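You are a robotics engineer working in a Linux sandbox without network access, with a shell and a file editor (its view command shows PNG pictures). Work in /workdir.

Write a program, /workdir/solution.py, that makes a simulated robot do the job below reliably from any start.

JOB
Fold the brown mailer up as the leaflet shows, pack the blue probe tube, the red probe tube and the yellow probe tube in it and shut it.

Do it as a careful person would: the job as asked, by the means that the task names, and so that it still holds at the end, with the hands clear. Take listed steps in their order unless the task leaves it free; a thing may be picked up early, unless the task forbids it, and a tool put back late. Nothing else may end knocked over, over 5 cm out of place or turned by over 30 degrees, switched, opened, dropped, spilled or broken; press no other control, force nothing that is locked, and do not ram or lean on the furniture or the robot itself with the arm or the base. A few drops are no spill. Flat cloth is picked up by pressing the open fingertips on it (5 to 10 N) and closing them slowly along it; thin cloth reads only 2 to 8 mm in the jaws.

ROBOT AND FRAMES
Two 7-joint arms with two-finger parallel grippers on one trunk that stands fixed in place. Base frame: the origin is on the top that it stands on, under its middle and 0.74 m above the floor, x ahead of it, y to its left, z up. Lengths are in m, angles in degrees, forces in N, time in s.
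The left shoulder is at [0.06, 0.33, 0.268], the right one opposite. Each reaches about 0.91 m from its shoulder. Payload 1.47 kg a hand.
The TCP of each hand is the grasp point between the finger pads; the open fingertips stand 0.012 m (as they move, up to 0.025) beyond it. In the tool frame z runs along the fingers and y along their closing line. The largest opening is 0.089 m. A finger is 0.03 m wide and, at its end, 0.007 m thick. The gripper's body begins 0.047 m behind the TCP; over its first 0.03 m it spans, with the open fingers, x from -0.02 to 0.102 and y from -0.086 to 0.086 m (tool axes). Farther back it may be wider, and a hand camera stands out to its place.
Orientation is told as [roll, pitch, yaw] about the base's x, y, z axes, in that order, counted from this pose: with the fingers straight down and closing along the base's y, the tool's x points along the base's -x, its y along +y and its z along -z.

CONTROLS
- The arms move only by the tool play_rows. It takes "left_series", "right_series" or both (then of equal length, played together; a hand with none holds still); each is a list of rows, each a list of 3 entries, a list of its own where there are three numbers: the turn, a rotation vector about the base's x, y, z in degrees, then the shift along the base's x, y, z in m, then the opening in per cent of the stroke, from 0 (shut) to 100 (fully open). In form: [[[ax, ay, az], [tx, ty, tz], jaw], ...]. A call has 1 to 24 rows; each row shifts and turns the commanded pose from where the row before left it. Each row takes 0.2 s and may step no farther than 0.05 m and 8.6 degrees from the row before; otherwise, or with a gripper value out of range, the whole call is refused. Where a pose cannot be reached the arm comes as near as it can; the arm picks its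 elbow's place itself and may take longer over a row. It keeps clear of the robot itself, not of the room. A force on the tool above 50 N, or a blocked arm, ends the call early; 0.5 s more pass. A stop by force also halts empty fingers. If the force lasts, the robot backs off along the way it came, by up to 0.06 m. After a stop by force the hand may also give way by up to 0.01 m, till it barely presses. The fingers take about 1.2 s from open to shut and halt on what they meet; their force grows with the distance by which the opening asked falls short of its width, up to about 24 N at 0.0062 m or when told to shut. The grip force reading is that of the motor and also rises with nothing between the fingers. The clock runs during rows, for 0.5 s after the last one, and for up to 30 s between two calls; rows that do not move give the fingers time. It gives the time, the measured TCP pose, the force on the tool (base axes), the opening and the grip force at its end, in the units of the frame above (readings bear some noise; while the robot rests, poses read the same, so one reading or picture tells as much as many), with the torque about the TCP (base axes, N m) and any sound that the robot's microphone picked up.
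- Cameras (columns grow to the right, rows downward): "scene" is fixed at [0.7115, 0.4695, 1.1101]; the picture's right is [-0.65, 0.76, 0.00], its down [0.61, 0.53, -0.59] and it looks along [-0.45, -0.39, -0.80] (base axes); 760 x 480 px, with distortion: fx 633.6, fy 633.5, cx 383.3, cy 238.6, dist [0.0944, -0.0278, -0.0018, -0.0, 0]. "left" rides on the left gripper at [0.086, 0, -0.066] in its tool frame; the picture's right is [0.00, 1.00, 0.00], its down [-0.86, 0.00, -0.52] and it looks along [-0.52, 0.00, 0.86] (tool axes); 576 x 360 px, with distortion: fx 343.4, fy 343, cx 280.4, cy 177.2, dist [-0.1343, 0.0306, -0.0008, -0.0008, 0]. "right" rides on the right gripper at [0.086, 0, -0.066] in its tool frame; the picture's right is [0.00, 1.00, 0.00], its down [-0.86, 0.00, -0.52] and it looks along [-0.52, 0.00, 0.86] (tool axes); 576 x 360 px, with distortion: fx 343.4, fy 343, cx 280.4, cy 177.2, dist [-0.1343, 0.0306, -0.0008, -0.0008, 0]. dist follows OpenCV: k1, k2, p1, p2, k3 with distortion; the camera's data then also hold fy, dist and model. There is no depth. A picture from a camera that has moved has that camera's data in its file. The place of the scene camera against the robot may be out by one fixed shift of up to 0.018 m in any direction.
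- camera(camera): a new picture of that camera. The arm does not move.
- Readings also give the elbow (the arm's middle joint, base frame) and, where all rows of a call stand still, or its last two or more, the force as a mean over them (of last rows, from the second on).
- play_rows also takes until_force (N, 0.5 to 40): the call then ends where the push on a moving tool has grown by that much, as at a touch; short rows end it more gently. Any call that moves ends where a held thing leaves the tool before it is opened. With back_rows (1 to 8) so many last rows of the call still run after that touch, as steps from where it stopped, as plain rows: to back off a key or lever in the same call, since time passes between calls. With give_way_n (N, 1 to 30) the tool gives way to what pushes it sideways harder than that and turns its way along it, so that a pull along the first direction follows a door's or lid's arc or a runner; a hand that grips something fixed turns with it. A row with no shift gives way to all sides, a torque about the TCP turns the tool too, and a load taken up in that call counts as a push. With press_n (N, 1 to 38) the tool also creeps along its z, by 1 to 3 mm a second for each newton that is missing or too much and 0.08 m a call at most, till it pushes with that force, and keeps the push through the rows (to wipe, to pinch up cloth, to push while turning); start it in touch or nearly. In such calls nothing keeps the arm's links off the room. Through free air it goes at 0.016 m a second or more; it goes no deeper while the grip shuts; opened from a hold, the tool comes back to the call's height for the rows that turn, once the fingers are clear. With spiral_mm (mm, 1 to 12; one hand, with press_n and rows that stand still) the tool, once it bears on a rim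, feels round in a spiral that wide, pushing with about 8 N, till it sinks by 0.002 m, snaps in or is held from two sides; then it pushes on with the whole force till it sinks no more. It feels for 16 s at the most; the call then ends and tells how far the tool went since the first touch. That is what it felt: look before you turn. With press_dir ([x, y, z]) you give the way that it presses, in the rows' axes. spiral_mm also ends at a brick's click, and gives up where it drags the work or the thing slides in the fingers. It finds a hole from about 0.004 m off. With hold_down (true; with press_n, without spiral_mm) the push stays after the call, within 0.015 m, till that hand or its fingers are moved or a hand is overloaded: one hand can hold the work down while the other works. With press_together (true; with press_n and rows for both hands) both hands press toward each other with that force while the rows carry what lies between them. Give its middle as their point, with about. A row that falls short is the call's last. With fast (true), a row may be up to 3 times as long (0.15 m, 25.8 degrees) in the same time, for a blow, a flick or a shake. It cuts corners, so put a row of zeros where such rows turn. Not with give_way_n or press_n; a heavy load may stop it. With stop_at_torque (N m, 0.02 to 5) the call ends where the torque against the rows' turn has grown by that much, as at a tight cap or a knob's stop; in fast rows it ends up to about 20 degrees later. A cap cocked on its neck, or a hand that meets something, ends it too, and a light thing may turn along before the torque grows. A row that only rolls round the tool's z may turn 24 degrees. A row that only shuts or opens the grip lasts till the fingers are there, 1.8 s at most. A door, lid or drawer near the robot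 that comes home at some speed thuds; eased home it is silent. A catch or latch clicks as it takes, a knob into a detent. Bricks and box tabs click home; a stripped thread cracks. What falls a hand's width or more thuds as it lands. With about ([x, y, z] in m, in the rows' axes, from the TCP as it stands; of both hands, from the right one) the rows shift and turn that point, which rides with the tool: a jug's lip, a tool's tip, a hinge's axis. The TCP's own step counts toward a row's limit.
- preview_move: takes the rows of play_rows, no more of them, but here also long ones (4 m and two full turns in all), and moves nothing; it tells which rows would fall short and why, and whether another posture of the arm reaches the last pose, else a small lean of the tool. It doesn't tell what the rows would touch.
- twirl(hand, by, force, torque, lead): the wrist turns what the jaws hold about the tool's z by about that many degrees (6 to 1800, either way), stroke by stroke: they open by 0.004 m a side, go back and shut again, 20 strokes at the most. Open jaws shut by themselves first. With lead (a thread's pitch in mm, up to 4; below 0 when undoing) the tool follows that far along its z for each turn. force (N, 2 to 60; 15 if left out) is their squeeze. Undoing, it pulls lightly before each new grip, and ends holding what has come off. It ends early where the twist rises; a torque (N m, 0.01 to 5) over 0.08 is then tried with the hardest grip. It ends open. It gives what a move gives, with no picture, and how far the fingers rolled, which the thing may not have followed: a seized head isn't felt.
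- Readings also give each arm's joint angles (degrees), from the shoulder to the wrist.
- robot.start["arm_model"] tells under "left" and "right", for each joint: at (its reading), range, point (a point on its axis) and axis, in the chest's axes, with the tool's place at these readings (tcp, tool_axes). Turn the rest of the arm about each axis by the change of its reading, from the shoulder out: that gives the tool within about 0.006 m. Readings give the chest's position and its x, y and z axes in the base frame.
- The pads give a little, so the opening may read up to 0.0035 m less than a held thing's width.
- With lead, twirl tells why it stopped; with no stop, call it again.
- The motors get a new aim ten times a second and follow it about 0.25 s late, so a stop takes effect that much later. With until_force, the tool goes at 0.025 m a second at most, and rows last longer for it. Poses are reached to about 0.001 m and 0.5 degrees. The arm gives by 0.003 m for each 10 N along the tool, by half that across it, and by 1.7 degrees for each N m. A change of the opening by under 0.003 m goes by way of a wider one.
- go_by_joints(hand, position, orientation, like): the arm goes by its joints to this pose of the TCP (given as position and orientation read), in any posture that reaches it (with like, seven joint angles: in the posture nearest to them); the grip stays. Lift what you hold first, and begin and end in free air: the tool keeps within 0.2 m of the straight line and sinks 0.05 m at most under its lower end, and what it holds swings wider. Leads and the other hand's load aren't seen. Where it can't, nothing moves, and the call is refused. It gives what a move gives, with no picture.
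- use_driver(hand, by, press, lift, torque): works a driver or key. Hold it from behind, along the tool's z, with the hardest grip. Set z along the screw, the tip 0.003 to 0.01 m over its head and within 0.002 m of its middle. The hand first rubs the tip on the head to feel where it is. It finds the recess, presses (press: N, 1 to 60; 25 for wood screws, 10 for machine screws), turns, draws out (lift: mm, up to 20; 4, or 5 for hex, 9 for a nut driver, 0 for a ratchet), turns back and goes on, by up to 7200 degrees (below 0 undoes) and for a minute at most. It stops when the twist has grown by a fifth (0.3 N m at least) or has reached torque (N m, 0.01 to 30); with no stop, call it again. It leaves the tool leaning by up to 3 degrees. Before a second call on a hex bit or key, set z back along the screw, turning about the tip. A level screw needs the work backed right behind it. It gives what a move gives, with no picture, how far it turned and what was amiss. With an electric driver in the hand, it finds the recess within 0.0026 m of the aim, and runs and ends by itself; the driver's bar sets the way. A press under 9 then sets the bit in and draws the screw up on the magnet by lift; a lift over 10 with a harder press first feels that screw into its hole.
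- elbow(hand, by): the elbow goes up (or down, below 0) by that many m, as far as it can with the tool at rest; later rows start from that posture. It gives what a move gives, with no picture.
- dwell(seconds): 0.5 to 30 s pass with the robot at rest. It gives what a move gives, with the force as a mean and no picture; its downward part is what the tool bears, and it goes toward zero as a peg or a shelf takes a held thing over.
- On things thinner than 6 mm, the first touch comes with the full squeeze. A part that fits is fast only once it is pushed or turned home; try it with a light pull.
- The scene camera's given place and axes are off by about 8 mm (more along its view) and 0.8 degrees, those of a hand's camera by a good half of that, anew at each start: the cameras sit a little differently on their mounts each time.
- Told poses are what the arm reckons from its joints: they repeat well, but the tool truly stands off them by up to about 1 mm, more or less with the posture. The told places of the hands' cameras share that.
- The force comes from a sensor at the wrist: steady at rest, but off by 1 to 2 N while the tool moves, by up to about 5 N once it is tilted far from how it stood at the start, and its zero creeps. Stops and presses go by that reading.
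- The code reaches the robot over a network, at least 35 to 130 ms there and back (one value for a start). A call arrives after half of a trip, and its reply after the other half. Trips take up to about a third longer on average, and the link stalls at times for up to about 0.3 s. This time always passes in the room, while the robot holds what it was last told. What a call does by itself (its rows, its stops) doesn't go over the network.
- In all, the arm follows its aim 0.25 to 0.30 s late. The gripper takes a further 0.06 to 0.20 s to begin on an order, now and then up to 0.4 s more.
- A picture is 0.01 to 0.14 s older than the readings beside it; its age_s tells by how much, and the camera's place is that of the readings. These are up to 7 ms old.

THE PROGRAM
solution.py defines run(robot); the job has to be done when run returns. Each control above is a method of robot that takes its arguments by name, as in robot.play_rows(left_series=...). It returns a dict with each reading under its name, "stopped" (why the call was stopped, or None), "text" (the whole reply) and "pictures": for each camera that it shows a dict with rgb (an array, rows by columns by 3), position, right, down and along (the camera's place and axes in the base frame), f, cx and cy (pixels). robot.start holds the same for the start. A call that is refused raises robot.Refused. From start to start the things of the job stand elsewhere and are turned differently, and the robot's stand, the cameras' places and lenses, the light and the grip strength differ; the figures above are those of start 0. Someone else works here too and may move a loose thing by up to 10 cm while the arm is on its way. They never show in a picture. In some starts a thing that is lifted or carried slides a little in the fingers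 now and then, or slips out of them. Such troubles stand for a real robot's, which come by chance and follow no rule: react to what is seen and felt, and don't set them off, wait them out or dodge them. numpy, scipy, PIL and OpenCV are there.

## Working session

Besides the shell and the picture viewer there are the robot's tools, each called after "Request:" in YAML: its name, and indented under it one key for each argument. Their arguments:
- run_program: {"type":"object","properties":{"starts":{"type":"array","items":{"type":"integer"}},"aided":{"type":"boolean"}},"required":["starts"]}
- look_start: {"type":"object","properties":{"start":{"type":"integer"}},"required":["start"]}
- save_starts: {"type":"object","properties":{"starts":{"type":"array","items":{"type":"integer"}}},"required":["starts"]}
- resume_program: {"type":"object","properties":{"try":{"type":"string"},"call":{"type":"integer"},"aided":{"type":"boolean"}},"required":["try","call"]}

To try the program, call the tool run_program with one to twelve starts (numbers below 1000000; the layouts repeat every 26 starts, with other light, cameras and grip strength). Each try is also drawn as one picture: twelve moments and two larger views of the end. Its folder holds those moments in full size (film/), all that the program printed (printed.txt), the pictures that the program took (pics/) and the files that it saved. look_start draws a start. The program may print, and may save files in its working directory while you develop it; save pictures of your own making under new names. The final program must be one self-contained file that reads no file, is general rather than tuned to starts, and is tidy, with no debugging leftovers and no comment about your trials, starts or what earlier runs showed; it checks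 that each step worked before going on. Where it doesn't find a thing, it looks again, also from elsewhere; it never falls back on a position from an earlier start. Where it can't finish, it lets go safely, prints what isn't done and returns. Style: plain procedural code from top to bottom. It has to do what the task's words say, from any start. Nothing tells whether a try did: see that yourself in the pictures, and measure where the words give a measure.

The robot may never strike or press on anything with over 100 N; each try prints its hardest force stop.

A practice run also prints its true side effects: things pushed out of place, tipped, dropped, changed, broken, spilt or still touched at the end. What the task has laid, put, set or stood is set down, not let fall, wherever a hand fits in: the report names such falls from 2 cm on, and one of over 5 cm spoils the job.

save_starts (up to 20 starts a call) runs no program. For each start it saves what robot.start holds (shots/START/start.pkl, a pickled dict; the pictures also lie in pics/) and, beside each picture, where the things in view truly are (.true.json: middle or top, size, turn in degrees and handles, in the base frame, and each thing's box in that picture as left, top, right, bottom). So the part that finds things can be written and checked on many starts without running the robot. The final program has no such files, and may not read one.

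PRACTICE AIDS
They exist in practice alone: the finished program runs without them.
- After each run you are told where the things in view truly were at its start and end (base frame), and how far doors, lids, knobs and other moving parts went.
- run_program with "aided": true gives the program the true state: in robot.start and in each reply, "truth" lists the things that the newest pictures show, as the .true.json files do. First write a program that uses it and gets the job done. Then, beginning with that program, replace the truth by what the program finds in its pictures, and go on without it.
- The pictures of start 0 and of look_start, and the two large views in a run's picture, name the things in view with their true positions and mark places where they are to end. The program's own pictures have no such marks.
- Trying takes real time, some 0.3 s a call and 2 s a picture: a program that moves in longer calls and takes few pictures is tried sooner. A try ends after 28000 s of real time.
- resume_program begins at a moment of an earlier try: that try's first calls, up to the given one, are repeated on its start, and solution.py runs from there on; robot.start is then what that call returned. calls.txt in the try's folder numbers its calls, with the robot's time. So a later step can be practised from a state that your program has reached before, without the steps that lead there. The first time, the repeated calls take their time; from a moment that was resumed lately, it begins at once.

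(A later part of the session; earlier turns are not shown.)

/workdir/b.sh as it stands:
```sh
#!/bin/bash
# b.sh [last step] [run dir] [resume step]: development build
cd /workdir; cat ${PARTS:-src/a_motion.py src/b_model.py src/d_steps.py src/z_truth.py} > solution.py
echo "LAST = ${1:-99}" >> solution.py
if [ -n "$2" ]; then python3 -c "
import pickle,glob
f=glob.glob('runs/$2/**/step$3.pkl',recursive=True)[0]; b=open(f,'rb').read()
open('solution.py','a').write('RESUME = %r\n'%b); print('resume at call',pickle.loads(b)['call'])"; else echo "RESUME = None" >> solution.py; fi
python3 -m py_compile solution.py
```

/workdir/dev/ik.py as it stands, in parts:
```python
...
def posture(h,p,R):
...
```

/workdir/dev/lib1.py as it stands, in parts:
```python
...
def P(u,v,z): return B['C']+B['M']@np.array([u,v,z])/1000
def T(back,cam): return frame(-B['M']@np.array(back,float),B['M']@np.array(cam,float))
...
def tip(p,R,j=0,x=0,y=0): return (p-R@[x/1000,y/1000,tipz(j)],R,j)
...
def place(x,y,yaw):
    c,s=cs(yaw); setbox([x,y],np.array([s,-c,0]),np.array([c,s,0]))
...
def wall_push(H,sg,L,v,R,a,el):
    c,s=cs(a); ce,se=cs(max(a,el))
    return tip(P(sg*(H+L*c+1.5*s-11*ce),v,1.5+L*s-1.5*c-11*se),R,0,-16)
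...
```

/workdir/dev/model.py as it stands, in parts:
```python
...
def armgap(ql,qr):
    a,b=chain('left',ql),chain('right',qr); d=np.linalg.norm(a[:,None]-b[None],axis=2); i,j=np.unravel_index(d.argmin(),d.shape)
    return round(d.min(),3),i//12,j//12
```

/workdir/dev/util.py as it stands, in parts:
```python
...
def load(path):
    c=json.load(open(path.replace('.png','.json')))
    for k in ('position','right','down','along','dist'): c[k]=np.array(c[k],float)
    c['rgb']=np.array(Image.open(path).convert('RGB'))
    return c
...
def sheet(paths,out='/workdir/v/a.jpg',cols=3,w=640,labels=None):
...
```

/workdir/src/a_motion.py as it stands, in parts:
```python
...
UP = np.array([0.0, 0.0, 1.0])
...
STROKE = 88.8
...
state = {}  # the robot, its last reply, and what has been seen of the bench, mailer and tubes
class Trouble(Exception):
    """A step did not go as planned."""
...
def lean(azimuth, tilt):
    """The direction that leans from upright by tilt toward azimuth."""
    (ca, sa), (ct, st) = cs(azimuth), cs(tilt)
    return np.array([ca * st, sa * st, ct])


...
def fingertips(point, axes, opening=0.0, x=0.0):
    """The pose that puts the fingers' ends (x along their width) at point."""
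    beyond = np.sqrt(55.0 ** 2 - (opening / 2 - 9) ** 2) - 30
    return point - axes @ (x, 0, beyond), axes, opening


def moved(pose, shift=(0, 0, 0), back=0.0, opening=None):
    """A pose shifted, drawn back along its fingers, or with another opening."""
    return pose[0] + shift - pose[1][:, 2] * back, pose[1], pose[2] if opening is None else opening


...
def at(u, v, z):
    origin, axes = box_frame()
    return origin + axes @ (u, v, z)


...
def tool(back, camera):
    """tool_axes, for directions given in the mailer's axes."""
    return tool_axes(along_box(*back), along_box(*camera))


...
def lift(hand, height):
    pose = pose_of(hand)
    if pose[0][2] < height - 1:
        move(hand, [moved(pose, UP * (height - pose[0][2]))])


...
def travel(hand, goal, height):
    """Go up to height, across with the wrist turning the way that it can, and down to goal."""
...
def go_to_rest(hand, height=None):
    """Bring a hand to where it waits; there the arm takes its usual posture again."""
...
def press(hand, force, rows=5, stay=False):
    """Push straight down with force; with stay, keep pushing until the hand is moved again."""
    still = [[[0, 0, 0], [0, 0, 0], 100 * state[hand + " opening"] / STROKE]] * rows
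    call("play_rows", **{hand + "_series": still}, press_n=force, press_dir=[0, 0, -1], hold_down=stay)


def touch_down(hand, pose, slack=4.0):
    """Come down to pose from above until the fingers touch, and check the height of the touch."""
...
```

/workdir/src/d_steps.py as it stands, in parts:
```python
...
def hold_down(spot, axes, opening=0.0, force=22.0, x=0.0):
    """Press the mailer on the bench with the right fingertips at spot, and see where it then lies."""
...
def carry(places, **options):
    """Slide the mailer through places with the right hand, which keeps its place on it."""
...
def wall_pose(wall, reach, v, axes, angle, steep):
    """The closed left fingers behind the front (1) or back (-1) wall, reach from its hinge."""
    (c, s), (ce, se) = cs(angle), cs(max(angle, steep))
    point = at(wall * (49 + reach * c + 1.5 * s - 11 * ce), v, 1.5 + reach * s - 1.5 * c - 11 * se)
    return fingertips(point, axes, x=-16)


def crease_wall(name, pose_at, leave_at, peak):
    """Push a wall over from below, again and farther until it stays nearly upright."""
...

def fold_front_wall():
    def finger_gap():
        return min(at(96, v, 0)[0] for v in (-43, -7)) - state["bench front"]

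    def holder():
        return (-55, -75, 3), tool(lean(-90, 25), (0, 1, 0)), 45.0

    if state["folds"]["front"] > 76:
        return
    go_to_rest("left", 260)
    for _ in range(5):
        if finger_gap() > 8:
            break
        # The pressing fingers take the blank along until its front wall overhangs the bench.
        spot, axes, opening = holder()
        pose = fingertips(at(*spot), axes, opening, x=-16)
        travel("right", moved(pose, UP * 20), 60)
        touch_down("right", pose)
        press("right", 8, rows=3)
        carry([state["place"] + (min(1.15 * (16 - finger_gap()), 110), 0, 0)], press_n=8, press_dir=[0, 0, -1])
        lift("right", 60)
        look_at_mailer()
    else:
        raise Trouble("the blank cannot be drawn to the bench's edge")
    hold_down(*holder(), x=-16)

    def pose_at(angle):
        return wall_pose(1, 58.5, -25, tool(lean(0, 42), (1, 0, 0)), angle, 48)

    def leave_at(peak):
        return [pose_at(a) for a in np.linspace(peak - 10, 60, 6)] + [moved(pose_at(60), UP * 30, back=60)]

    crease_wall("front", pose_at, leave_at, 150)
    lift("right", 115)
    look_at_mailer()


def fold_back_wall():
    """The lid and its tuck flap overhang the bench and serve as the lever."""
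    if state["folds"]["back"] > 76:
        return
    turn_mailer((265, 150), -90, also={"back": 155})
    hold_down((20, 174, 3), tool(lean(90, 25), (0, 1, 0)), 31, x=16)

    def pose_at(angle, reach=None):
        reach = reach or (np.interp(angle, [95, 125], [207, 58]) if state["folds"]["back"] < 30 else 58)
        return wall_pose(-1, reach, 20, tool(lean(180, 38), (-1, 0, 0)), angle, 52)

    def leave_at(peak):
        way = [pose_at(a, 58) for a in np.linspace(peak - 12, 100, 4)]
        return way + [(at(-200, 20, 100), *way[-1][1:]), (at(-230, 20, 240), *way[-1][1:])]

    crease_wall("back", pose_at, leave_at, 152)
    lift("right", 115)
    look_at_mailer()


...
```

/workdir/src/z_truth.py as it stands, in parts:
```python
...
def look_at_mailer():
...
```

Request:
run_program:
  starts: [5,2,21]
  aided: true

```text
start 5: the program ran to its end; ended at 54 s after 27 calls; force stops 1, the hardest at 50 N; side effects: mailer is still touched; mailer front is still touched; mailer back is still touched; picture: runs/041_start5/film.png
truly, at the start (base frame, m): brown mailer middle [0.27, 0.134, 0.002], turned 90.0 degrees; blue probe tube middle [0.093, -0.12, 0.009], turned -179.0 degrees; red probe tube middle [0.178, -0.173, 0.009], turned 173.0 degrees; yellow probe tube middle [0.231, -0.255, 0.009], turned 178.0 degrees; brown mailer front wall middle [0.348, 0.133, 0.002], turned to -0.0 degrees (shut 90.0, open 0.0); brown mailer left front ear middle [0.347, -0.004, 0.002], turned to -0.0 degrees (shut 90.0, open 0.0); brown mailer right front ear middle [0.347, 0.271, 0.002], turned to -0.0 degrees (shut 90.0, open 0.0); brown mailer left outer wall middle [0.27, -0.015, 0.002], turned to -0.0 degrees (shut 90.0, open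 0.0); brown mailer left wall top middle [0.27, -0.048, 0.002], turned to 0.0 degrees (shut 90.0, open 0.0); brown mailer left inner wall middle [0.27, -0.08, 0.002], turned to 0.0 degrees (shut 90.0, open 0.0); brown mailer right outer wall middle [0.27, 0.283, 0.002], turned to -0.0 degrees (shut 90.0, open 0.0); brown mailer back wall middle [0.191, 0.134, 0.002], turned to -0.0 degrees (shut 90.0, open 0.0); brown mailer left back ear middle [0.193, -0.004, 0.002], turned to 0.0 degrees (shut 90.0, open 0.0); brown mailer right wall top middle [0.27, 0.315, 0.002], turned to 0.0 degrees (shut 90.0, open 0.0); brown mailer right inner wall middle [0.27, 0.347, 0.002], turned to 0.0 degrees (shut 90.0, open 0.0); brown mailer lid middle [0.115, 0.134, 0.002], turned to -0.0 degrees (shut 90.0, open 0.0)
truly, at the end (base frame, m): brown mailer middle [0.247, 0.135, 0.025], turned 94.0 degrees; blue probe tube middle [0.093, -0.12, 0.009], turned -179.0 degrees; brown mailer inside top [0.242, 0.135, 0.024], turned 94.0 degrees; red probe tube middle [0.178, -0.173, 0.009], turned 173.0 degrees; yellow probe tube middle [0.231, -0.255, 0.009], turned 178.0 degrees; brown mailer front wall middle [0.312, 0.139, 0.067], turned to 13.3 degrees (shut 90.0, open 0.0); brown mailer back wall middle [0.174, 0.13, 0.002], turned to 27.4 degrees (shut 90.0, open 0.0); brown mailer left back ear middle [0.184, -0.006, 0.002], turned to 1.4 degrees (shut 90.0, open 0.0); brown mailer left outer wall middle [0.256, -0.014, 0.025], turned to 0.4 degrees (shut 90.0, open 0.0); brown mailer left front ear middle [0.319, 0.002, 0.066], turned to 0.0 degrees (shut 90.0, open 0.0); brown mailer left wall top middle [0.258, -0.047, 0.025], turned to -0.0 degrees (shut 90.0, open 0.0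); brown mailer left lid wing middle [0.105, -0.004, 0.002], turned to 0.3 degrees (shut 90.0, open 0.0); brown mailer lid middle [0.097, 0.126, 0.002], turned to 0.8 degrees (shut 90.0, open 0.0); brown mailer left inner wall middle [0.26, -0.078, 0.025], turned to -0.0 degrees (shut 90.0, open 0.0); brown mailer right front ear middle [0.302, 0.276, 0.066], turned to -0.0 degrees (shut 90.0, open 0.0); brown mailer right outer wall middle [0.237, 0.284, 0.025], turned to 0.5 degrees (shut 90.0, open 0.0)
truly, parts that move: brown mailer front wall turns from 90 (shut) to 0 (open) degrees: -0 at the start, -0 to 21 on the way, 13.3 at the end; brown mailer left front ear turns from 90 (shut) to 0 (open) degrees: -0 at the start, -0 to -0 on the way, 0 at the end; brown mailer right front ear turns from 90 (shut) to 0 (open) degrees: -0 at the start, -0 to -0 on the way, -0 at the end; brown mailer left outer wall turns from 90 (shut) to 0 (open) degrees: -0 at the start, -0 to 4 on the way, 0.4 at the end; brown mailer left wall top turns from 90 (shut) to 0 (open) degrees: 0 at the start, 0 to 0 on the way, -0 at the end; brown mailer left inner wall turns from 90 (shut) to 0 (open) degrees: 0 at the start, 0 to 0 on the way, -0 at the end; brown mailer right outer wall turns from 90 (shut) to 0 (open) degrees: -0 at the start, -0 to 0.5 on the way, 0.5 at the end; brown mailer back wall turns from 90 (shut) to 0 (open) degrees: -0 at the start, -0 to 27.4 on the way, 27.4 at the end
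   0 c0 == 0 finding the mailer and the tubes
  13 c8 [270. 134.  90.] bench 348 421
  13 c8 == 1 folding the front wall
  32 c19 [270 134  90] off [0 0 0] 
  54 c24 TROUBLE the left hand stopped in row 3 (right hand): the force on the tool passed its limit at 50 N (the readings are from after the stop); the commanded pose is now the measured one ['fold_front_wall:451', 'crease_wall:411', 'move:148']
['left_position: [0.317, 0.1103, 0.0419]', 'left_contact_force: [1.2, 0.5, -1.3]', 'left_gripper_force: 23.2', 'left_joint angles: [22.8, 23.1, 5.1, 123.8, 19.0, 72.0, 16.3]', 'left_elbow: [0.2082, 0.2628, 0.5169]', 'right_position: [0.2064, 0.0666, 0.0278]', 'right_contact_force: [-1.4, -2.2, 4.0]', 'right_gripper_force: 0.2', 'right_joint angles: [70.4, 11.8, 5.1, 144.5, 91.3, 6.9, -105.1]', 'right_elbow: [0.0929, -0.224, 0.544]', 'stops so far: 1, the hardest at 50 N', 'stopped in row 3 (right hand): the force on the tool passed its limit at 50 N (the readings are from after the stop); the commanded pose is now the measured one']

start 2: the program ran to its end; ended at 164 s after 94 calls; force stops 0; side effects: mailer is still touched; picture: runs/041_start2/film.png
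truly, at the start (base frame, m): brown mailer middle [0.23, 0.277, 0.002], turned 74.0 degrees; blue probe tube middle [0.26, -0.003, 0.009], turned -171.0 degrees; brown mailer inside top [0.226, 0.278, 0.003], turned 74.0 degrees; red probe tube middle [0.14, -0.073, 0.009], turned -173.0 degrees; yellow probe tube middle [0.234, -0.202, 0.009], turned 156.0 degrees; brown mailer right front ear middle [0.342, 0.387, 0.002], turned to -0.0 degrees (shut 90.0, open 0.0); brown mailer right inner wall middle [0.29, 0.482, 0.002], turned to 0.0 degrees (shut 90.0, open 0.0); brown mailer right outer wall middle [0.272, 0.42, 0.002], turned to -0.0 degrees (shut 90.0, open 0.0); brown mailer front wall middle [0.305, 0.255, 0.002], turned to 0.0 degrees (shut 90.0, open 0.0); brown mailer left front ear middle [0.265, 0.124, 0.002], turned to -0.0 degrees (shut 90.0, open 0.0); brown mailer back wall middle [0.154, 0.299, 0.002], turned to -0.0 degrees (shut 90.0, open 0.0)
truly, at the end (base frame, m): brown mailer middle [0.283, 0.308, 0.002], turned 98.0 degrees; blue probe tube middle [0.26, -0.003, 0.009], turned -171.0 degrees; brown mailer inside top [0.279, 0.307, 0.003], turned 98.0 degrees; red probe tube middle [0.14, -0.073, 0.009], turned -173.0 degrees; yellow probe tube middle [0.234, -0.202, 0.009], turned 156.0 degrees; brown mailer back wall middle [0.206, 0.297, 0.006], turned to 9.2 degrees (shut 90.0, open 0.0); brown mailer left back ear middle [0.226, 0.162, 0.006], turned to 1.4 degrees (shut 90.0, open 0.0); brown mailer left outer wall middle [0.303, 0.16, 0.002], turned to 0.9 degrees (shut 90.0, open 0.0); brown mailer front wall middle [0.359, 0.318, 0.011], turned to 17.8 degrees (shut 90.0, open 0.0); brown mailer lid middle [0.13, 0.287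, 0.018], turned to -0.4 degrees (shut 90.0, open 0.0); brown mailer left wall top middle [0.308, 0.128, 0.002], turned to -0.1 degrees (shut 90.0, open 0.0); brown mailer left front ear middle [0.377, 0.182, 0.01], turned to -0.1 degrees (shut 90.0, open 0.0); brown mailer left lid wing middle [0.148, 0.159, 0.019], turned to 1.3 degrees (shut 90.0, open 0.0); brown mailer left inner wall middle [0.312, 0.096, 0.003], turned to -0.0 degrees (shut 90.0, open 0.0); brown mailer right back ear middle [0.189, 0.434, 0.006], turned to 0.5 degrees (shut 90.0, open 0.0); brown mailer tuck flap middle [0.059, 0.277, 0.029], turned to 0.0 degrees (shut 90.0, open 0.0)
truly, parts that move: brown mailer right front ear turns from 90 (shut) to 0 (open) degrees: -0 at the start, -0 to -0 on the way, 0 at the end; brown mailer right inner wall turns from 90 (shut) to 0 (open) degrees: 0 at the start, 0 to 0 on the way, 0 at the end; brown mailer right outer wall turns from 90 (shut) to 0 (open) degrees: -0 at the start, -0 to 3 on the way, 2.4 at the end; brown mailer front wall turns from 90 (shut) to 0 (open) degrees: 0 at the start, 0 to 36.7 on the way, 17.8 at the end; brown mailer left front ear turns from 90 (shut) to 0 (open) degrees: -0 at the start, -0.1 to -0 on the way, -0.1 at the end; brown mailer back wall turns from 90 (shut) to 0 (open) degrees: -0 at the start, -0 to 25.5 on the way, 9.2 at the end; brown mailer left outer wall turns from 90 (shut) to 0 (open) degrees: -0 at the start, -0 to 4.3 on the way, 0.9 at the end; brown mailer left wall top turns from 90 (shut) to 0 (open) degrees: -0 at the start, -0.1 to -0 on the way, -0.1 at the end
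   0 c0 == 0 finding the mailer and the tubes
  13 c8 [230. 277.  74.] bench 398 517
  13 c8 == 1 folding the front wall
  33 c21 [279 293  79] off [-61  16   5] 
  45 c32 [312 303  83] off [-23  10   4] 
  58 c43 [319 306  83] off [-7  3  0] 
  70 c52 [319 309  84] off [0 3 1] 
 100 c64 [299 311  88] off [-20   2   4] front=12 back=10 ow-=2 TILT 10
 130 c76 [295 311  92] off [-4  0  4] front=14 TILT 7
 163 c91 [283 308  98] off [-12  -3   6] front=18 ow-=1 
 163 c91 TROUBLE the front wall does not stay up ['fold_front_wall:451', 'crease_wall:416']
['left_position: [0.3786, 0.3415, 0.2781]', 'left_contact_force: [0.0, 0.1, -0.2]', 'left_gripper_force: 0.0', 'left_joint angles: [-9.8, -18.8, 4.0, 125.9, 5.1, 87.3, 13.2]', 'left_elbow: [0.0161, 0.3191, 0.562]', 'right_position: [0.2554, 0.2481, 0.013]', 'right_contact_force: [1.2, 1.6, 14.6]', 'right_gripper_force: 10.2', 'right_joint angles: [43.9, 40.0, 22.8, 113.9, -45.5, 6.3, 19.9]', 'right_elbow: [0.2081, -0.1589, 0.461]', 'head pan, tilt: [1.3, 68.0]']

start 21: the program ran to its end; ended at 143 s after 78 calls; force stops 0; side effects: mailer is still touched; mailer back is still touched; picture: runs/041_start21/film.png
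truly, at the start (base frame, m): brown mailer middle [0.2, 0.184, 0.002], turned 74.0 degrees; blue probe tube middle [0.13, -0.103, 0.009], turned -176.0 degrees; brown mailer inside top [0.196, 0.185, 0.003], turned 74.0 degrees; red probe tube middle [0.035, -0.153, 0.009], turned -179.0 degrees; yellow probe tube middle [0.046, -0.198, 0.009], turned -180.0 degrees; brown mailer right front ear middle [0.312, 0.294, 0.002], turned to -0.0 degrees (shut 90.0, open 0.0); brown mailer right inner wall middle [0.259, 0.389, 0.002], turned to 0.0 degrees (shut 90.0, open 0.0); brown mailer right wall top middle [0.25, 0.358, 0.002], turned to 0.0 degrees (shut 90.0, open 0.0); brown mailer right outer wall middle [0.241, 0.327, 0.002], turned to -0.0 degrees (shut 90.0, open 0.0); brown mailer left front ear middle [0.236, 0.03, 0.002], turned to -0.0 degrees (shut 90.0, open 0.0); brown mailer front wall middle [0.275, 0.162, 0.002], turned to 0.0 degrees (shut 90.0, open 0.0); brown mailer left inner wall middle [0.141, -0.022, 0.002], turned to 0.0 degrees (shut 90.0, open 0.0); brown mailer left wall top middle [0.15, 0.009, 0.002], turned to -0.0 degrees (shut 90.0, open 0.0); brown mailer left outer wall middle [0.159, 0.04, 0.002], turned to -0.0 degrees (shut 90.0, open 0.0); brown mailer right back ear middle [0.164, 0.337, 0.002], turned to 0.0 degrees (shut 90.0, open 0.0)
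truly, at the end (base frame, m): brown mailer middle [0.185, 0.198, 0.002], turned 80.0 degrees; blue probe tube middle [0.13, -0.103, 0.009], turned -176.0 degrees; brown mailer inside top [0.181, 0.198, 0.003], turned 80.0 degrees; red probe tube middle [0.035, -0.153, 0.009], turned -179.0 degrees; yellow probe tube middle [0.046, -0.198, 0.009], turned -180.0 degrees; brown mailer back wall middle [0.108, 0.211, 0.007], turned to 9.8 degrees (shut 90.0, open 0.0); brown mailer left outer wall middle [0.16, 0.051, 0.002], turned to 0.7 degrees (shut 90.0, open 0.0); brown mailer left back ear middle [0.087, 0.075, 0.007], turned to 1.1 degrees (shut 90.0, open 0.0); brown mailer front wall middle [0.261, 0.185, 0.01], turned to 15.9 degrees (shut 90.0, open 0.0); brown mailer left wall top middle [0.155, 0.018, 0.002], turned to -0.0 degrees (shut 90.0, open 0.0); brown mailer left front ear middle [0.237, 0.05, 0.009], turned to -0.0 degrees (shut 90.0, open 0.0); brown mailer lid middle [0.033, 0.223, 0.02], turned to -0.1 degrees (shut 90.0, open 0.0); brown mailer left lid wing middle [0.012, 0.096, 0.02], turned to 0.4 degrees (shut 90.0, open 0.0); brown mailer left inner wall middle [0.149, -0.013, 0.003], turned to -0.0 degrees (shut 90.0, open 0.0); brown mailer right back ear middle [0.132, 0.346, 0.006], turned to 0.2 degrees (shut 90.0, open 0.0); brown mailer tuck flap middle [-0.038, 0.235, 0.032], turned to -0.0 degrees (shut 90.0, open 0.0)
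truly, parts that move: brown mailer right front ear turns from 90 (shut) to 0 (open) degrees: -0 at the start, -0 to -0 on the way, -0 at the end; brown mailer right inner wall turns from 90 (shut) to 0 (open) degrees: 0 at the start, 0 to 0 on the way, 0 at the end; brown mailer right wall top turns from 90 (shut) to 0 (open) degrees: 0 at the start, 0 to 0 on the way, 0 at the end; brown mailer right outer wall turns from 90 (shut) to 0 (open) degrees: -0 at the start, -0 to 3.6 on the way, 3.2 at the end; brown mailer left front ear turns from 90 (shut) to 0 (open) degrees: -0 at the start, -0 to -0 on the way, -0 at the end; brown mailer front wall turns from 90 (shut) to 0 (open) degrees: 0 at the start, 0 to 33.4 on the way, 15.9 at the end; brown mailer left inner wall turns from 90 (shut) to 0 (open) degrees: 0 at the start, 0 to 0 on the way, -0 at the end; brown mailer left wall top turns from 90 (shut) to 0 (open) degrees: -0 at the start, -0 to -0 on the way, -0 at the end
   0 c0 == 0 finding the mailer and the tubes
  13 c8 [200. 184.  74.] bench 298 477
  13 c8 == 1 folding the front wall
  33 c21 [217 188  76] off [-22   4   2] 
  44 c32 [224 192  77] off [-9  4  1] 
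  56 c41 [224 193  77] off [0 1 0] 
  85 c52 [209 196  79] off [-15   3   2] front=10 back=9 ow-=2 TILT 9
 113 c63 [195 198  80] off [-14   2   1] front=12 TILT 7
 143 c75 [185 198  80] off [-10   0   0] front=16 ow-=1 
 143 c75 TROUBLE the front wall does not stay up ['fold_front_wall:451', 'crease_wall:416']
['left_position: [0.2775, 0.2284, 0.2783]', 'left_contact_force: [-0.1, -0.6, -0.1]', 'left_gripper_force: 0.1', 'left_joint angles: [9.6, -37.4, 4.8, 140.0, 11.2, 90.3, 32.2]', 'left_elbow: [-0.0749, 0.348, 0.5319]', 'right_position: [0.1502, 0.1391, 0.0291]', 'right_contact_force: [-4.9, -1.5, 22.2]', 'right_gripper_force: 6.0', 'right_joint angles: [52.8, 21.4, 15.3, 134.0, -95.8, -0.1, 84.4]', 'right_elbow: [0.142, -0.1991, 0.5222]']
```

```bash
cd /workdir; python3 - <<'E'
s=open('src/d_steps.py').read()
a=s.index('def fold_front_wall'); b=s.index('def fold_back_wall')
s=s[:a]+'''def fold_front_wall():
    if state["folds"]["front"] > 76:
        return
    # The hands work on the mailer's right part where it lies far to the left, to keep the arms apart.
    v = np.clip(125 - state["place"][1], -135, 30)

    def finger_gap():
        return min(at(96, v + 35 + half, 0)[0] for half in (-18, 18)) - state["bench front"]

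    go_to_rest("left", 260)
    for _ in range(6):
        if finger_gap() > 8:
            break
        # The pressing fingers take the blank along until its front wall overhangs the bench.
        pose = fingertips(at(-10, max(v, -70), 3), tool(UP, (-1, 0, 0)), STROKE)
        travel("right", moved(pose, UP * 15), 70)
        touch_down("right", pose)
        press("right", 8, rows=3)
        carry([state["place"] + (min(1.15 * (16 - finger_gap()), 110), 0, 0)], press_n=8, press_dir=[0, 0, -1])
        lift("right", 50)
        look_at_mailer()
    else:
        raise Trouble("the blank cannot be drawn to the bench's edge")
    hold_down((-30, v, 3), tool(UP, (-1, 0, 0)), STROKE)

    def pose_at(angle):
        return wall_pose(1, 58.5, v + 35, tool(lean(0, 42), (1, 0, 0)), angle, 48)

    def leave_at(peak):
        return [pose_at(a) for a in np.linspace(peak - 10, 60, 6)] + [moved(pose_at(60), UP * 30, back=60)]

    crease_wall("front", pose_at, leave_at, 150)
    lift("right", 115)
    look_at_mailer()


'''+s[b:]
open('src/d_steps.py','w').write(s)
E
cat > dev/gap.py <<'E'
exec(open('/workdir/dev/model.py').read())
L=[(.207,.118,102,.35),(.317,.208,91,.4),(.23,.277,74,.4),(.256,.165,122,.4),(.222,.214,100,.35),(.279,.094,88,.35),(.188,.224,100,.35),(.213,.135,61,.35),(.219,.167,57,.35),(.192,.214,78,.3),(.166,.147,99,.3),(.2,.184,74,.3),(.286,.176,66,.4),(.27,.134,90,.35)]
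for x,y,a,e in L:
    v=np.clip(125-y*1000,-135,30); place(x,y,a)
    g=min(P(96,v+35+h,0)[0] for h in(-18,18))-e; dx=max(0,0.012-g); place(x+dx,y,a)
    R=T([0,0,1],[-1,0,0]); qr,er=posture('right',tip(P(-30,v,3),R,100)[0],R); R=T(lean(0,42),[1,0,0]); o=[]
    for b in(-4,60,150):
        ql,el=posture('left',wall_push(49,1,58.5,v+35,R,b,48)[0],R); o.append(armgap(ql,qr))
    print(x,y,a,'v',v,'drag',round(dx,3),round(er,3),[(float(u[0]),int(u[1]),int(u[2])) for u in o])
E
python3 dev/gap.py
```

```text
0.207 0.118 102 v 7.0 drag 0.074 0.0 [(0.197, 5, 5), (0.169, 5, 5), (0.106, 5, 5)]
0.317 0.208 91 v -83.0 drag 0 0.0 [(0.197, 5, 5), (0.169, 5, 5), (0.106, 5, 5)]
0.23 0.277 74 v -135.0 drag 0.122 0.0 [(0.187, 3, 4), (0.169, 5, 5), (0.106, 5, 5)]
0.256 0.165 122 v -40.0 drag 0.081 0.0 [(0.197, 5, 5), (0.169, 5, 5), (0.106, 5, 5)]
0.222 0.214 100 v -89.0 drag 0.039 0.0 [(0.197, 5, 5), (0.169, 5, 5), (0.106, 5, 5)]
0.279 0.094 88 v 30.0 drag 0 0.0 [(0.197, 5, 5), (0.169, 5, 5), (0.106, 5, 5)]
0.188 0.224 100 v -99.0 drag 0.071 0.0 [(0.197, 5, 5), (0.169, 5, 5), (0.106, 5, 5)]
0.213 0.135 61 v -10.0 drag 0.062 0.0 [(0.191, 3, 4), (0.169, 5, 5), (0.106, 5, 5)]
0.219 0.167 57 v -42.0 drag 0.076 0.0 [(0.185, 1, 4), (0.169, 5, 5), (0.106, 5, 5)]
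0.192 0.214 78 v -89.0 drag 0.041 0.0 [(0.197, 5, 5), (0.169, 5, 5), (0.106, 5, 5)]
0.166 0.147 99 v -22.0 drag 0.056 0.0 [(0.197, 5, 5), (0.169, 5, 5), (0.106, 5, 5)]
0.2 0.184 74 v -59.0 drag 0.031 0.0 [(0.197, 5, 5), (0.169, 5, 5), (0.106, 5, 5)]
0.286 0.176 66 v -51.0 drag 0.052 0.0 [(0.169, 1, 4), (0.169, 5, 5), (0.106, 5, 5)]
0.27 0.134 90 v -9.0 drag 0 0.0 [(0.197, 5, 5), (0.169, 5, 5), (0.106, 5, 5)]
```

```bash
cd /workdir; ./b.sh; python3 dev/dry2.py 21 | tail -2
```

```text
   0 c405 done
0.6005849838256836
```

Request:
run_program:
  starts: [5,2,21]
  aided: true

```text
start 5: the program ran to its end; ended at 323 s after 181 calls; force stops 0; side effects: none; picture: runs/042_start5/film.png
truly, at the start (base frame, m): brown mailer middle [0.27, 0.134, 0.002], turned 90.0 degrees; blue probe tube middle [0.093, -0.12, 0.009], turned -179.0 degrees; red probe tube middle [0.178, -0.173, 0.009], turned 173.0 degrees; yellow probe tube middle [0.231, -0.255, 0.009], turned 178.0 degrees; brown mailer front wall middle [0.348, 0.133, 0.002], turned to -0.0 degrees (shut 90.0, open 0.0); brown mailer left front ear middle [0.347, -0.004, 0.002], turned to -0.0 degrees (shut 90.0, open 0.0); brown mailer right front ear middle [0.347, 0.271, 0.002], turned to -0.0 degrees (shut 90.0, open 0.0); brown mailer left outer wall middle [0.27, -0.015, 0.002], turned to -0.0 degrees (shut 90.0, open 0.0); brown mailer left wall top middle [0.27, -0.048, 0.002], turned to 0.0 degrees (shut 90.0, open 0.0); brown mailer left inner wall middle [0.27, -0.08, 0.002], turned to 0.0 degrees (shut 90.0, open 0.0); brown mailer right outer wall middle [0.27, 0.283, 0.002], turned to -0.0 degrees (shut 90.0, open 0.0); brown mailer back wall middle [0.191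, 0.134, 0.002], turned to -0.0 degrees (shut 90.0, open 0.0); brown mailer left back ear middle [0.193, -0.004, 0.002], turned to 0.0 degrees (shut 90.0, open 0.0); brown mailer right wall top middle [0.27, 0.315, 0.002], turned to 0.0 degrees (shut 90.0, open 0.0); brown mailer right inner wall middle [0.27, 0.347, 0.002], turned to 0.0 degrees (shut 90.0, open 0.0); brown mailer lid middle [0.115, 0.134, 0.002], turned to -0.0 degrees (shut 90.0, open 0.0)
truly, at the end (base frame, m): brown mailer middle [0.242, 0.127, 0.002], turned -155.0 degrees; blue probe tube middle [0.093, -0.12, 0.009], turned -179.0 degrees; brown mailer inside top [0.243, 0.123, 0.003], turned -155.0 degrees; red probe tube middle [0.178, -0.173, 0.009], turned 173.0 degrees; yellow probe tube middle [0.231, -0.255, 0.009], turned 178.0 degrees; brown mailer front wall middle [0.221, 0.171, 0.031], turned to 89.4 degrees (shut 90.0, open 0.0); brown mailer lid middle [0.268, 0.07, 0.107], turned to 0.6 degrees (shut 90.0, open 0.0); brown mailer tuck flap middle [0.272, 0.062, 0.18], turned to 1.0 degrees (shut 90.0, open 0.0); brown mailer back wall middle [0.264, 0.079, 0.031], turned to 82.2 degrees (shut 90.0, open 0.0); brown mailer right wall top middle [0.136, 0.077, 0.061], turned to 83.2 degrees (shut 90.0, open 0.0); brown mailer right inner wall middle [0.14, 0.079, 0.033], turned to 96.1 degrees (shut 90.0, open 0.0); brown mailer right outer wall middle [0.133, 0.076, 0.031], turned to 89.5 degrees (shut 90.0, open 0.0); brown mailer left front ear middle [0.345, 0.23, 0.03], turned to -0.6 degrees (shut 90.0, open 0.0); brown mailer left lid wing middle [0.386, 0.125, 0.107], turned to 0.1 degrees (shut 90.0, open 0.0); brown mailer right lid wing middle [0.151, 0.015, 0.107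], turned to 1.2 degrees (shut 90.0, open 0.0); brown mailer left back ear middle [0.388, 0.137, 0.029], turned to -0.5 degrees (shut 90.0, open 0.0)
truly, parts that move: brown mailer front wall turns from 90 (shut) to 0 (open) degrees: -0 at the start, -0 to 139.3 on the way, 89.4 at the end; brown mailer left front ear turns from 90 (shut) to 0 (open) degrees: -0 at the start, -9.3 to -0 on the way, -0.6 at the end; brown mailer right front ear turns from 90 (shut) to 0 (open) degrees: -0 at the start, -9.3 to 156.4 on the way, 89.4 at the end; brown mailer left outer wall turns from 90 (shut) to 0 (open) degrees: -0 at the start, -0 to 0.3 on the way, 0.1 at the end; brown mailer left wall top turns from 90 (shut) to 0 (open) degrees: 0 at the start, 0 to 0 on the way, -0 at the end; brown mailer left inner wall turns from 90 (shut) to 0 (open) degrees: 0 at the start, 0 to 0 on the way, -0 at the end; brown mailer right outer wall turns from 90 (shut) to 0 (open) degrees: -0 at the start, -0.2 to 90.1 on the way, 89.5 at the end; brown mailer back wall turns from 90 (shut) to 0 (open) degrees: -0 at the start, -0 to 141.6 on the way, 82.2 at the end
   0 c0 == 0 finding the mailer and the tubes
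  13 c8 [270. 134.  90.] bench 348 421
  13 c8 == 1 folding the front wall
  36 c22 [270 134  90] off [0 0 0] 
  65 c33 [270 135  90] off [0 1 0] front=82 
  70 c39 [270 135  90] off [0 0 0] 
  70 c39 == 2 folding the back wall
  98 c57 [260 146 -90] off [-3  1  0] 
 111 c66 [261 147 -90] off [1 1 0] wt+=2 
 142 c77 [256 149 -88] off [-5  2  2] back=82 
 148 c84 [256 148 -88] off [ 0 -1  0] 
 148 c84 == 3 folding the first side
 171 c100 [252 143   0] off [-1 -2  0] back=80 
 185 c109 [253 145   0] off [1 2 0] 
 222 c124 [253 148   1] off [0 3 1] front=75 back=76 fe+=91 be+=85 
 256 c139 [253 149   1] off [0 1 0] front=82 back=82 
 283 c151 heard: click
 290 c158 [254 149   1] off [1 0 0] iw+=96 
 295 c164 [254 148   1] off [ 0 -1  0] wt+=83 
 295 c164 == 4 folding the second side
 323 c178 TROUBLE the left hand could not reach its goal ['<lambda>:843', 'fold_side:613', 'turn_mailer:387', 'look_at_mailer:886', 'move:148']
['left_position: [0.3293, 0.0879, 0.2814]', 'left_contact_force: [-0.1, -0.2, -0.2]', 'left_gripper_force: 0.0', 'left_joint angles: [-1.8, -13.5, 38.4, 117.2, 8.6, 88.0, 0.6]', 'left_elbow: [0.0329, 0.2971, 0.563]', 'left hand out of reach, approached as far as the arm can: row 9 (row 9: the arm would meet the other arm; short by 0.02 m and 2.0 degrees)', 'right_position: [0.2212, 0.1715, 0.1156]', 'right_contact_force: [-0.4, -0.2, 0.4]', 'right_gripper_force: 0.2', 'right_joint angles: [55.2, 19.5, 18.4, 112.3, -8.1, 49.8, -127.2]', 'right_elbow: [0.129, -0.202, 0.5282]']

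start 2: the program ran to its end; ended at 200 s after 120 calls; force stops 0; side effects: none; picture: runs/042_start2/film.png
truly, at the start (base frame, m): brown mailer middle [0.23, 0.277, 0.002], turned 74.0 degrees; blue probe tube middle [0.26, -0.003, 0.009], turned -171.0 degrees; brown mailer inside top [0.226, 0.278, 0.003], turned 74.0 degrees; red probe tube middle [0.14, -0.073, 0.009], turned -173.0 degrees; yellow probe tube middle [0.234, -0.202, 0.009], turned 156.0 degrees; brown mailer right front ear middle [0.342, 0.387, 0.002], turned to -0.0 degrees (shut 90.0, open 0.0); brown mailer right inner wall middle [0.29, 0.482, 0.002], turned to 0.0 degrees (shut 90.0, open 0.0); brown mailer right outer wall middle [0.272, 0.42, 0.002], turned to -0.0 degrees (shut 90.0, open 0.0); brown mailer front wall middle [0.305, 0.255, 0.002], turned to 0.0 degrees (shut 90.0, open 0.0); brown mailer left front ear middle [0.265, 0.124, 0.002], turned to -0.0 degrees (shut 90.0, open 0.0); brown mailer back wall middle [0.154, 0.299, 0.002], turned to -0.0 degrees (shut 90.0, open 0.0)
truly, at the end (base frame, m): brown mailer middle [0.253, 0.142, 0.002], turned 0.0 degrees; blue probe tube middle [0.26, -0.003, 0.009], turned -171.0 degrees; brown mailer inside top [0.253, 0.146, 0.003], turned 0.0 degrees; red probe tube middle [0.14, -0.073, 0.009], turned -173.0 degrees; yellow probe tube middle [0.234, -0.202, 0.009], turned 156.0 degrees; brown mailer front wall middle [0.253, 0.089, 0.031], turned to 82.2 degrees (shut 90.0, open 0.0); brown mailer lid middle [0.252, 0.217, 0.105], turned to 0.5 degrees (shut 90.0, open 0.0); brown mailer back wall middle [0.252, 0.199, 0.03], turned to 75.8 degrees (shut 90.0, open 0.0); brown mailer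 tuck flap middle [0.252, 0.234, 0.176], turned to 1.1 degrees (shut 90.0, open 0.0); brown mailer left front ear middle [0.116, 0.085, 0.029], turned to -9.8 degrees (shut 90.0, open 0.0); brown mailer right lid wing middle [0.382, 0.218, 0.105], turned to 0.2 degrees (shut 90.0, open 0.0); brown mailer left lid wing middle [0.123, 0.216, 0.105], turned to 0.1 degrees (shut 90.0, open 0.0); brown mailer right back ear middle [0.39, 0.199, 0.029], turned to -0.6 degrees (shut 90.0, open 0.0); brown mailer right outer wall middle [0.402, 0.143, 0.002], turned to 0.0 degrees (shut 90.0, open 0.0); brown mailer left outer wall middle [0.104, 0.141, 0.002], turned to 0.2 degrees (shut 90.0, open 0.0); brown mailer left back ear middle [0.117, 0.204, 0.027], turned to -20.9 degrees (shut 90.0, open 0.0)
truly, parts that move: brown mailer right front ear turns from 90 (shut) to 0 (open) degrees: -0 at the start, -8.6 to -0 on the way, -0.7 at the end; brown mailer right inner wall turns from 90 (shut) to 0 (open) degrees: 0 at the start, 0 to 0 on the way, -0 at the end; brown mailer right outer wall turns from 90 (shut) to 0 (open) degrees: -0 at the start, -0.2 to 0.4 on the way, 0 at the end; brown mailer front wall turns from 90 (shut) to 0 (open) degrees: 0 at the start, 0 to 139 on the way, 82.2 at the end; brown mailer left front ear turns from 90 (shut) to 0 (open) degrees: -0 at the start, -24 to 0.1 on the way, -9.8 at the end; brown mailer back wall turns from 90 (shut) to 0 (open) degrees: -0 at the start, -0.1 to 141.3 on the way, 75.8 at the end; brown mailer left outer wall turns from 90 (shut) to 0 (open) degrees: -0 at the start, -0.1 to 0.2 on the way, 0.2 at the end; brown mailer left wall top turns from 90 (shut) to 0 (open) degrees: -0 at the start, -0 to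 0.2 on the way, 0.1 at the end
   0 c0 == 0 finding the mailer and the tubes
  13 c8 [230. 277.  74.] bench 398 517
  13 c8 == 1 folding the front wall
  36 c23 [302 287  77] off [-38  10   3] 
  49 c34 [337 292  79] off [-17   5   2] 
  62 c43 [338 293  79] off [1 1 0] 
  90 c54 [337 294  79] off [-1  1  0] front=82 
  96 c60 [337 294  79] off [0 0 0] 
  96 c60 == 2 folding the back wall
 127 c78 [269 274 -90] off [-4 -1  0] fe-=-24 
 140 c87 [271 276 -91] off [ 2  2 -1] 
 170 c98 [265 278 -89] off [-6  2  2] back=82 wt+=2 
 176 c105 [265 278 -89] off [0 0 0] 
 176 c105 == 3 folding the first side
 199 c117 TROUBLE the left hand could not reach its goal ['<lambda>:842', 'fold_side:613', 'turn_mailer:387', 'look_at_mailer:886', 'move:148']
['left_position: [0.327, 0.0965, 0.2783]', 'left_contact_force: [0.0, 0.0, 0.0]', 'left_gripper_force: 0.0', 'left_joint angles: [11.0, -12.7, 26.4, 118.8, 6.0, 87.6, 0.5]', 'left_elbow: [0.0369, 0.311, 0.564]', 'left hand out of reach, approached as far as the arm can: row 8 (row 8: the arm would meet the other arm; short by 0.004 m and 0.0 degrees)', 'right_position: [0.2538, 0.0935, 0.1152]', 'right_contact_force: [0.3, -0.3, 0.4]', 'right_gripper_force: 0.1', 'right_joint angles: [47.0, 8.4, 18.7, 127.4, -4.0, 44.3, 68.0]', 'right_elbow: [0.11, -0.2511, 0.5511]', 'head pan, tilt: [1.3, 68.0]']

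start 21: the program ran to its end; ended at 34 s after 22 calls; force stops 0; side effects: none; picture: runs/042_start21/film.png
truly, at the start (base frame, m): brown mailer middle [0.2, 0.184, 0.002], turned 74.0 degrees; blue probe tube middle [0.13, -0.103, 0.009], turned -176.0 degrees; brown mailer inside top [0.196, 0.185, 0.003], turned 74.0 degrees; red probe tube middle [0.035, -0.153, 0.009], turned -179.0 degrees; yellow probe tube middle [0.046, -0.198, 0.009], turned -180.0 degrees; brown mailer right front ear middle [0.312, 0.294, 0.002], turned to -0.0 degrees (shut 90.0, open 0.0); brown mailer right inner wall middle [0.259, 0.389, 0.002], turned to 0.0 degrees (shut 90.0, open 0.0); brown mailer right wall top middle [0.25, 0.358, 0.002], turned to 0.0 degrees (shut 90.0, open 0.0); brown mailer right outer wall middle [0.241, 0.327, 0.002], turned to -0.0 degrees (shut 90.0, open 0.0); brown mailer left front ear middle [0.236, 0.03, 0.002], turned to -0.0 degrees (shut 90.0, open 0.0); brown mailer front wall middle [0.275, 0.162, 0.002], turned to 0.0 degrees (shut 90.0, open 0.0); brown mailer left inner wall middle [0.141, -0.022, 0.002], turned to 0.0 degrees (shut 90.0, open 0.0); brown mailer left wall top middle [0.15, 0.009, 0.002], turned to -0.0 degrees (shut 90.0, open 0.0); brown mailer left outer wall middle [0.159, 0.04, 0.002], turned to -0.0 degrees (shut 90.0, open 0.0); brown mailer right back ear middle [0.164, 0.337, 0.002], turned to 0.0 degrees (shut 90.0, open 0.0)
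truly, at the end (base frame, m): brown mailer middle [0.22, 0.186, 0.002], turned 76.0 degrees; blue probe tube middle [0.13, -0.103, 0.009], turned -176.0 degrees; brown mailer inside top [0.216, 0.186, 0.003], turned 76.0 degrees; red probe tube middle [0.035, -0.153, 0.009], turned -179.0 degrees; yellow probe tube middle [0.046, -0.198, 0.009], turned -180.0 degrees; brown mailer front wall middle [0.296, 0.166, 0.002], turned to 0.1 degrees (shut 90.0, open 0.0); brown mailer left outer wall middle [0.183, 0.041, 0.002], turned to 0.0 degrees (shut 90.0, open 0.0); brown mailer back wall middle [0.144, 0.205, 0.002], turned to 0.0 degrees (shut 90.0, open 0.0); brown mailer left front ear middle [0.26, 0.033, 0.002], turned to 0.0 degrees (shut 90.0, open 0.0); brown mailer left back ear middle [0.111, 0.072, 0.002], turned to 0.0 degrees (shut 90.0, open 0.0); brown mailer left wall top middle [0.175, 0.009, 0.002], turned to 0.0 degrees (shut 90.0, open 0.0); brown mailer left inner wall middle [0.167, -0.022, 0.002], turned to -0.0 degrees (shut 90.0, open 0.0); brown mailer lid middle [0.069, 0.224, 0.002], turned to -0.0 degrees (shut 90.0, open 0.0); brown mailer left lid wing middle [0.037, 0.099, 0.002], turned to 0.0 degrees (shut 90.0, open 0.0); brown mailer right outer wall middle [0.257, 0.33, 0.002], turned to 0.1 degrees (shut 90.0, open 0.0); brown mailer right front ear middle [0.328, 0.299, 0.002], turned to 0.0 degrees (shut 90.0, open 0.0)
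truly, parts that move: brown mailer right front ear turns from 90 (shut) to 0 (open) degrees: -0 at the start, -0 to -0 on the way, 0 at the end; brown mailer right inner wall turns from 90 (shut) to 0 (open) degrees: 0 at the start, 0 to 0 on the way, 0 at the end; brown mailer right wall top turns from 90 (shut) to 0 (open) degrees: 0 at the start, 0 to 0 on the way, 0 at the end; brown mailer right outer wall turns from 90 (shut) to 0 (open) degrees: -0 at the start, -0 to 0.1 on the way, 0.1 at the end; brown mailer left front ear turns from 90 (shut) to 0 (open) degrees: -0 at the start, -0 to -0 on the way, 0 at the end; brown mailer front wall turns from 90 (shut) to 0 (open) degrees: 0 at the start, 0 to 0.1 on the way, 0.1 at the end; brown mailer left inner wall turns from 90 (shut) to 0 (open) degrees: 0 at the start, 0 to 0 on the way, -0 at the end; brown mailer left wall top turns from 90 (shut) to 0 (open) degrees: -0 at the start, -0 to -0 on the way, 0 at the end
   0 c0 == 0 finding the mailer and the tubes
  13 c8 [200. 184.  74.] bench 298 477
  13 c8 == 1 folding the front wall
  33 c19 TROUBLE the left hand could not reach its goal ['fold_front_wall:439', 'look_at_mailer:886', 'move:148']
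['left_position: [0.3138, 0.136, 0.2782]', 'left_contact_force: [-0.6, -0.5, 0.3]', 'left_gripper_force: 0.0', 'left_joint angles: [38.6, -18.3, -1.2, 125.3, -0.1, 87.6, 2.9]', 'left_elbow: [0.028, 0.3571, 0.563]', 'left hand out of reach, approached as far as the arm can: row 8 (row 8: the arm would meet the other arm; short by 0.005 m and 1.0 degrees)', 'right_position: [0.2118, 0.1303, 0.0465]', 'right_contact_force: [0.2, 0.0, -0.5]', 'right_gripper_force: 0.0', 'right_joint angles: [49.1, 21.0, 22.8, 124.9, -13.7, 36.3, -82.5]', 'right_elbow: [0.1433, -0.203, 0.5239]']
```

```bash
cd /workdir; ls runs/042_start2 | head -30 | tr '\n' ' '; cat > dev/p1.py <<'E'
import numpy as np,pickle
G={}; exec(open('/workdir/solution.py').read(),G); st=G['state']
for k,goal in((2,(273,275,-90)),(3,(253,145,0))):
    st.update(pickle.load(open(f'/workdir/runs/042_start2/step{k}.pkl','rb'))['state'])
    P=G['plan_turn'](np.array(goal,float)); pts=G['rim_points'](st['folds'])
    for p in P[::2]:
        o,M=G['box_frame'](p); w=pts@M.T+o; h=w[w[:,2]>8]
        print(np.round(p),round(G['clearance'](pts,[p])),round(np.linalg.norm(h[:,:2]-(60,330),axis=1).min()),end='; ')
    print()
E
python3 dev/p1.py; cd dev; python3 -c "
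from util import *
f=sorted(glob.glob('../runs/042_start5/look*.pkl'))
ims=[];lab=[]
for x in f[1:]:
    d=pickle.load(open(x,'rb'))
    if int(x[-7:-4]) in (3,6,7,10,11,12,13):
        for h,c in d['pics']: ims.append(c['rgb']); lab.append(x[-7:-4])
sheet(ims[:12],cols=3,w=576,labels=lab)"
```

```text
calls.txt film film.png look001.pkl look002.pkl look003.pkl look004.pkl look005.pkl look006.pkl look007.pkl look008.pkl look009.pkl look010.pkl pics printed.txt solution.py step0.pkl step1.pkl step2.pkl step3.pkl [320. 290.  79.] 30 319; [303. 285.  72.] 36 302; [303. 285.  57.] 64 279; [303. 285.  42.] 53 248; [303. 285.  28.] 35 206; [303. 285.  13.] 35 163; [303. 285.  -2.] 44 121; [303. 285. -17.] 26 88; [303. 285. -31.] 15 77; [303. 285. -46.] 35 97; [303. 285. -61.] 40 134; [303. 285. -75.] 23 167; [303. 285. -90.] 23 186; [273. 275. -90.] 18 156; 
[284. 276. -89.] 17 166; [303. 275. -82.] 13 173; [303. 275. -67.] 16 130; [303. 275. -52.] 30 92; [303. 275. -37.] 14 76; [303. 275. -22.] 30 92; [303. 275.  -7.] 29 91; [296. 256.   0.] 15 77; [282. 219.   0.] 15 77; [267. 182.   0.] 34 96; [253. 145.   0.] 54 125; 
```

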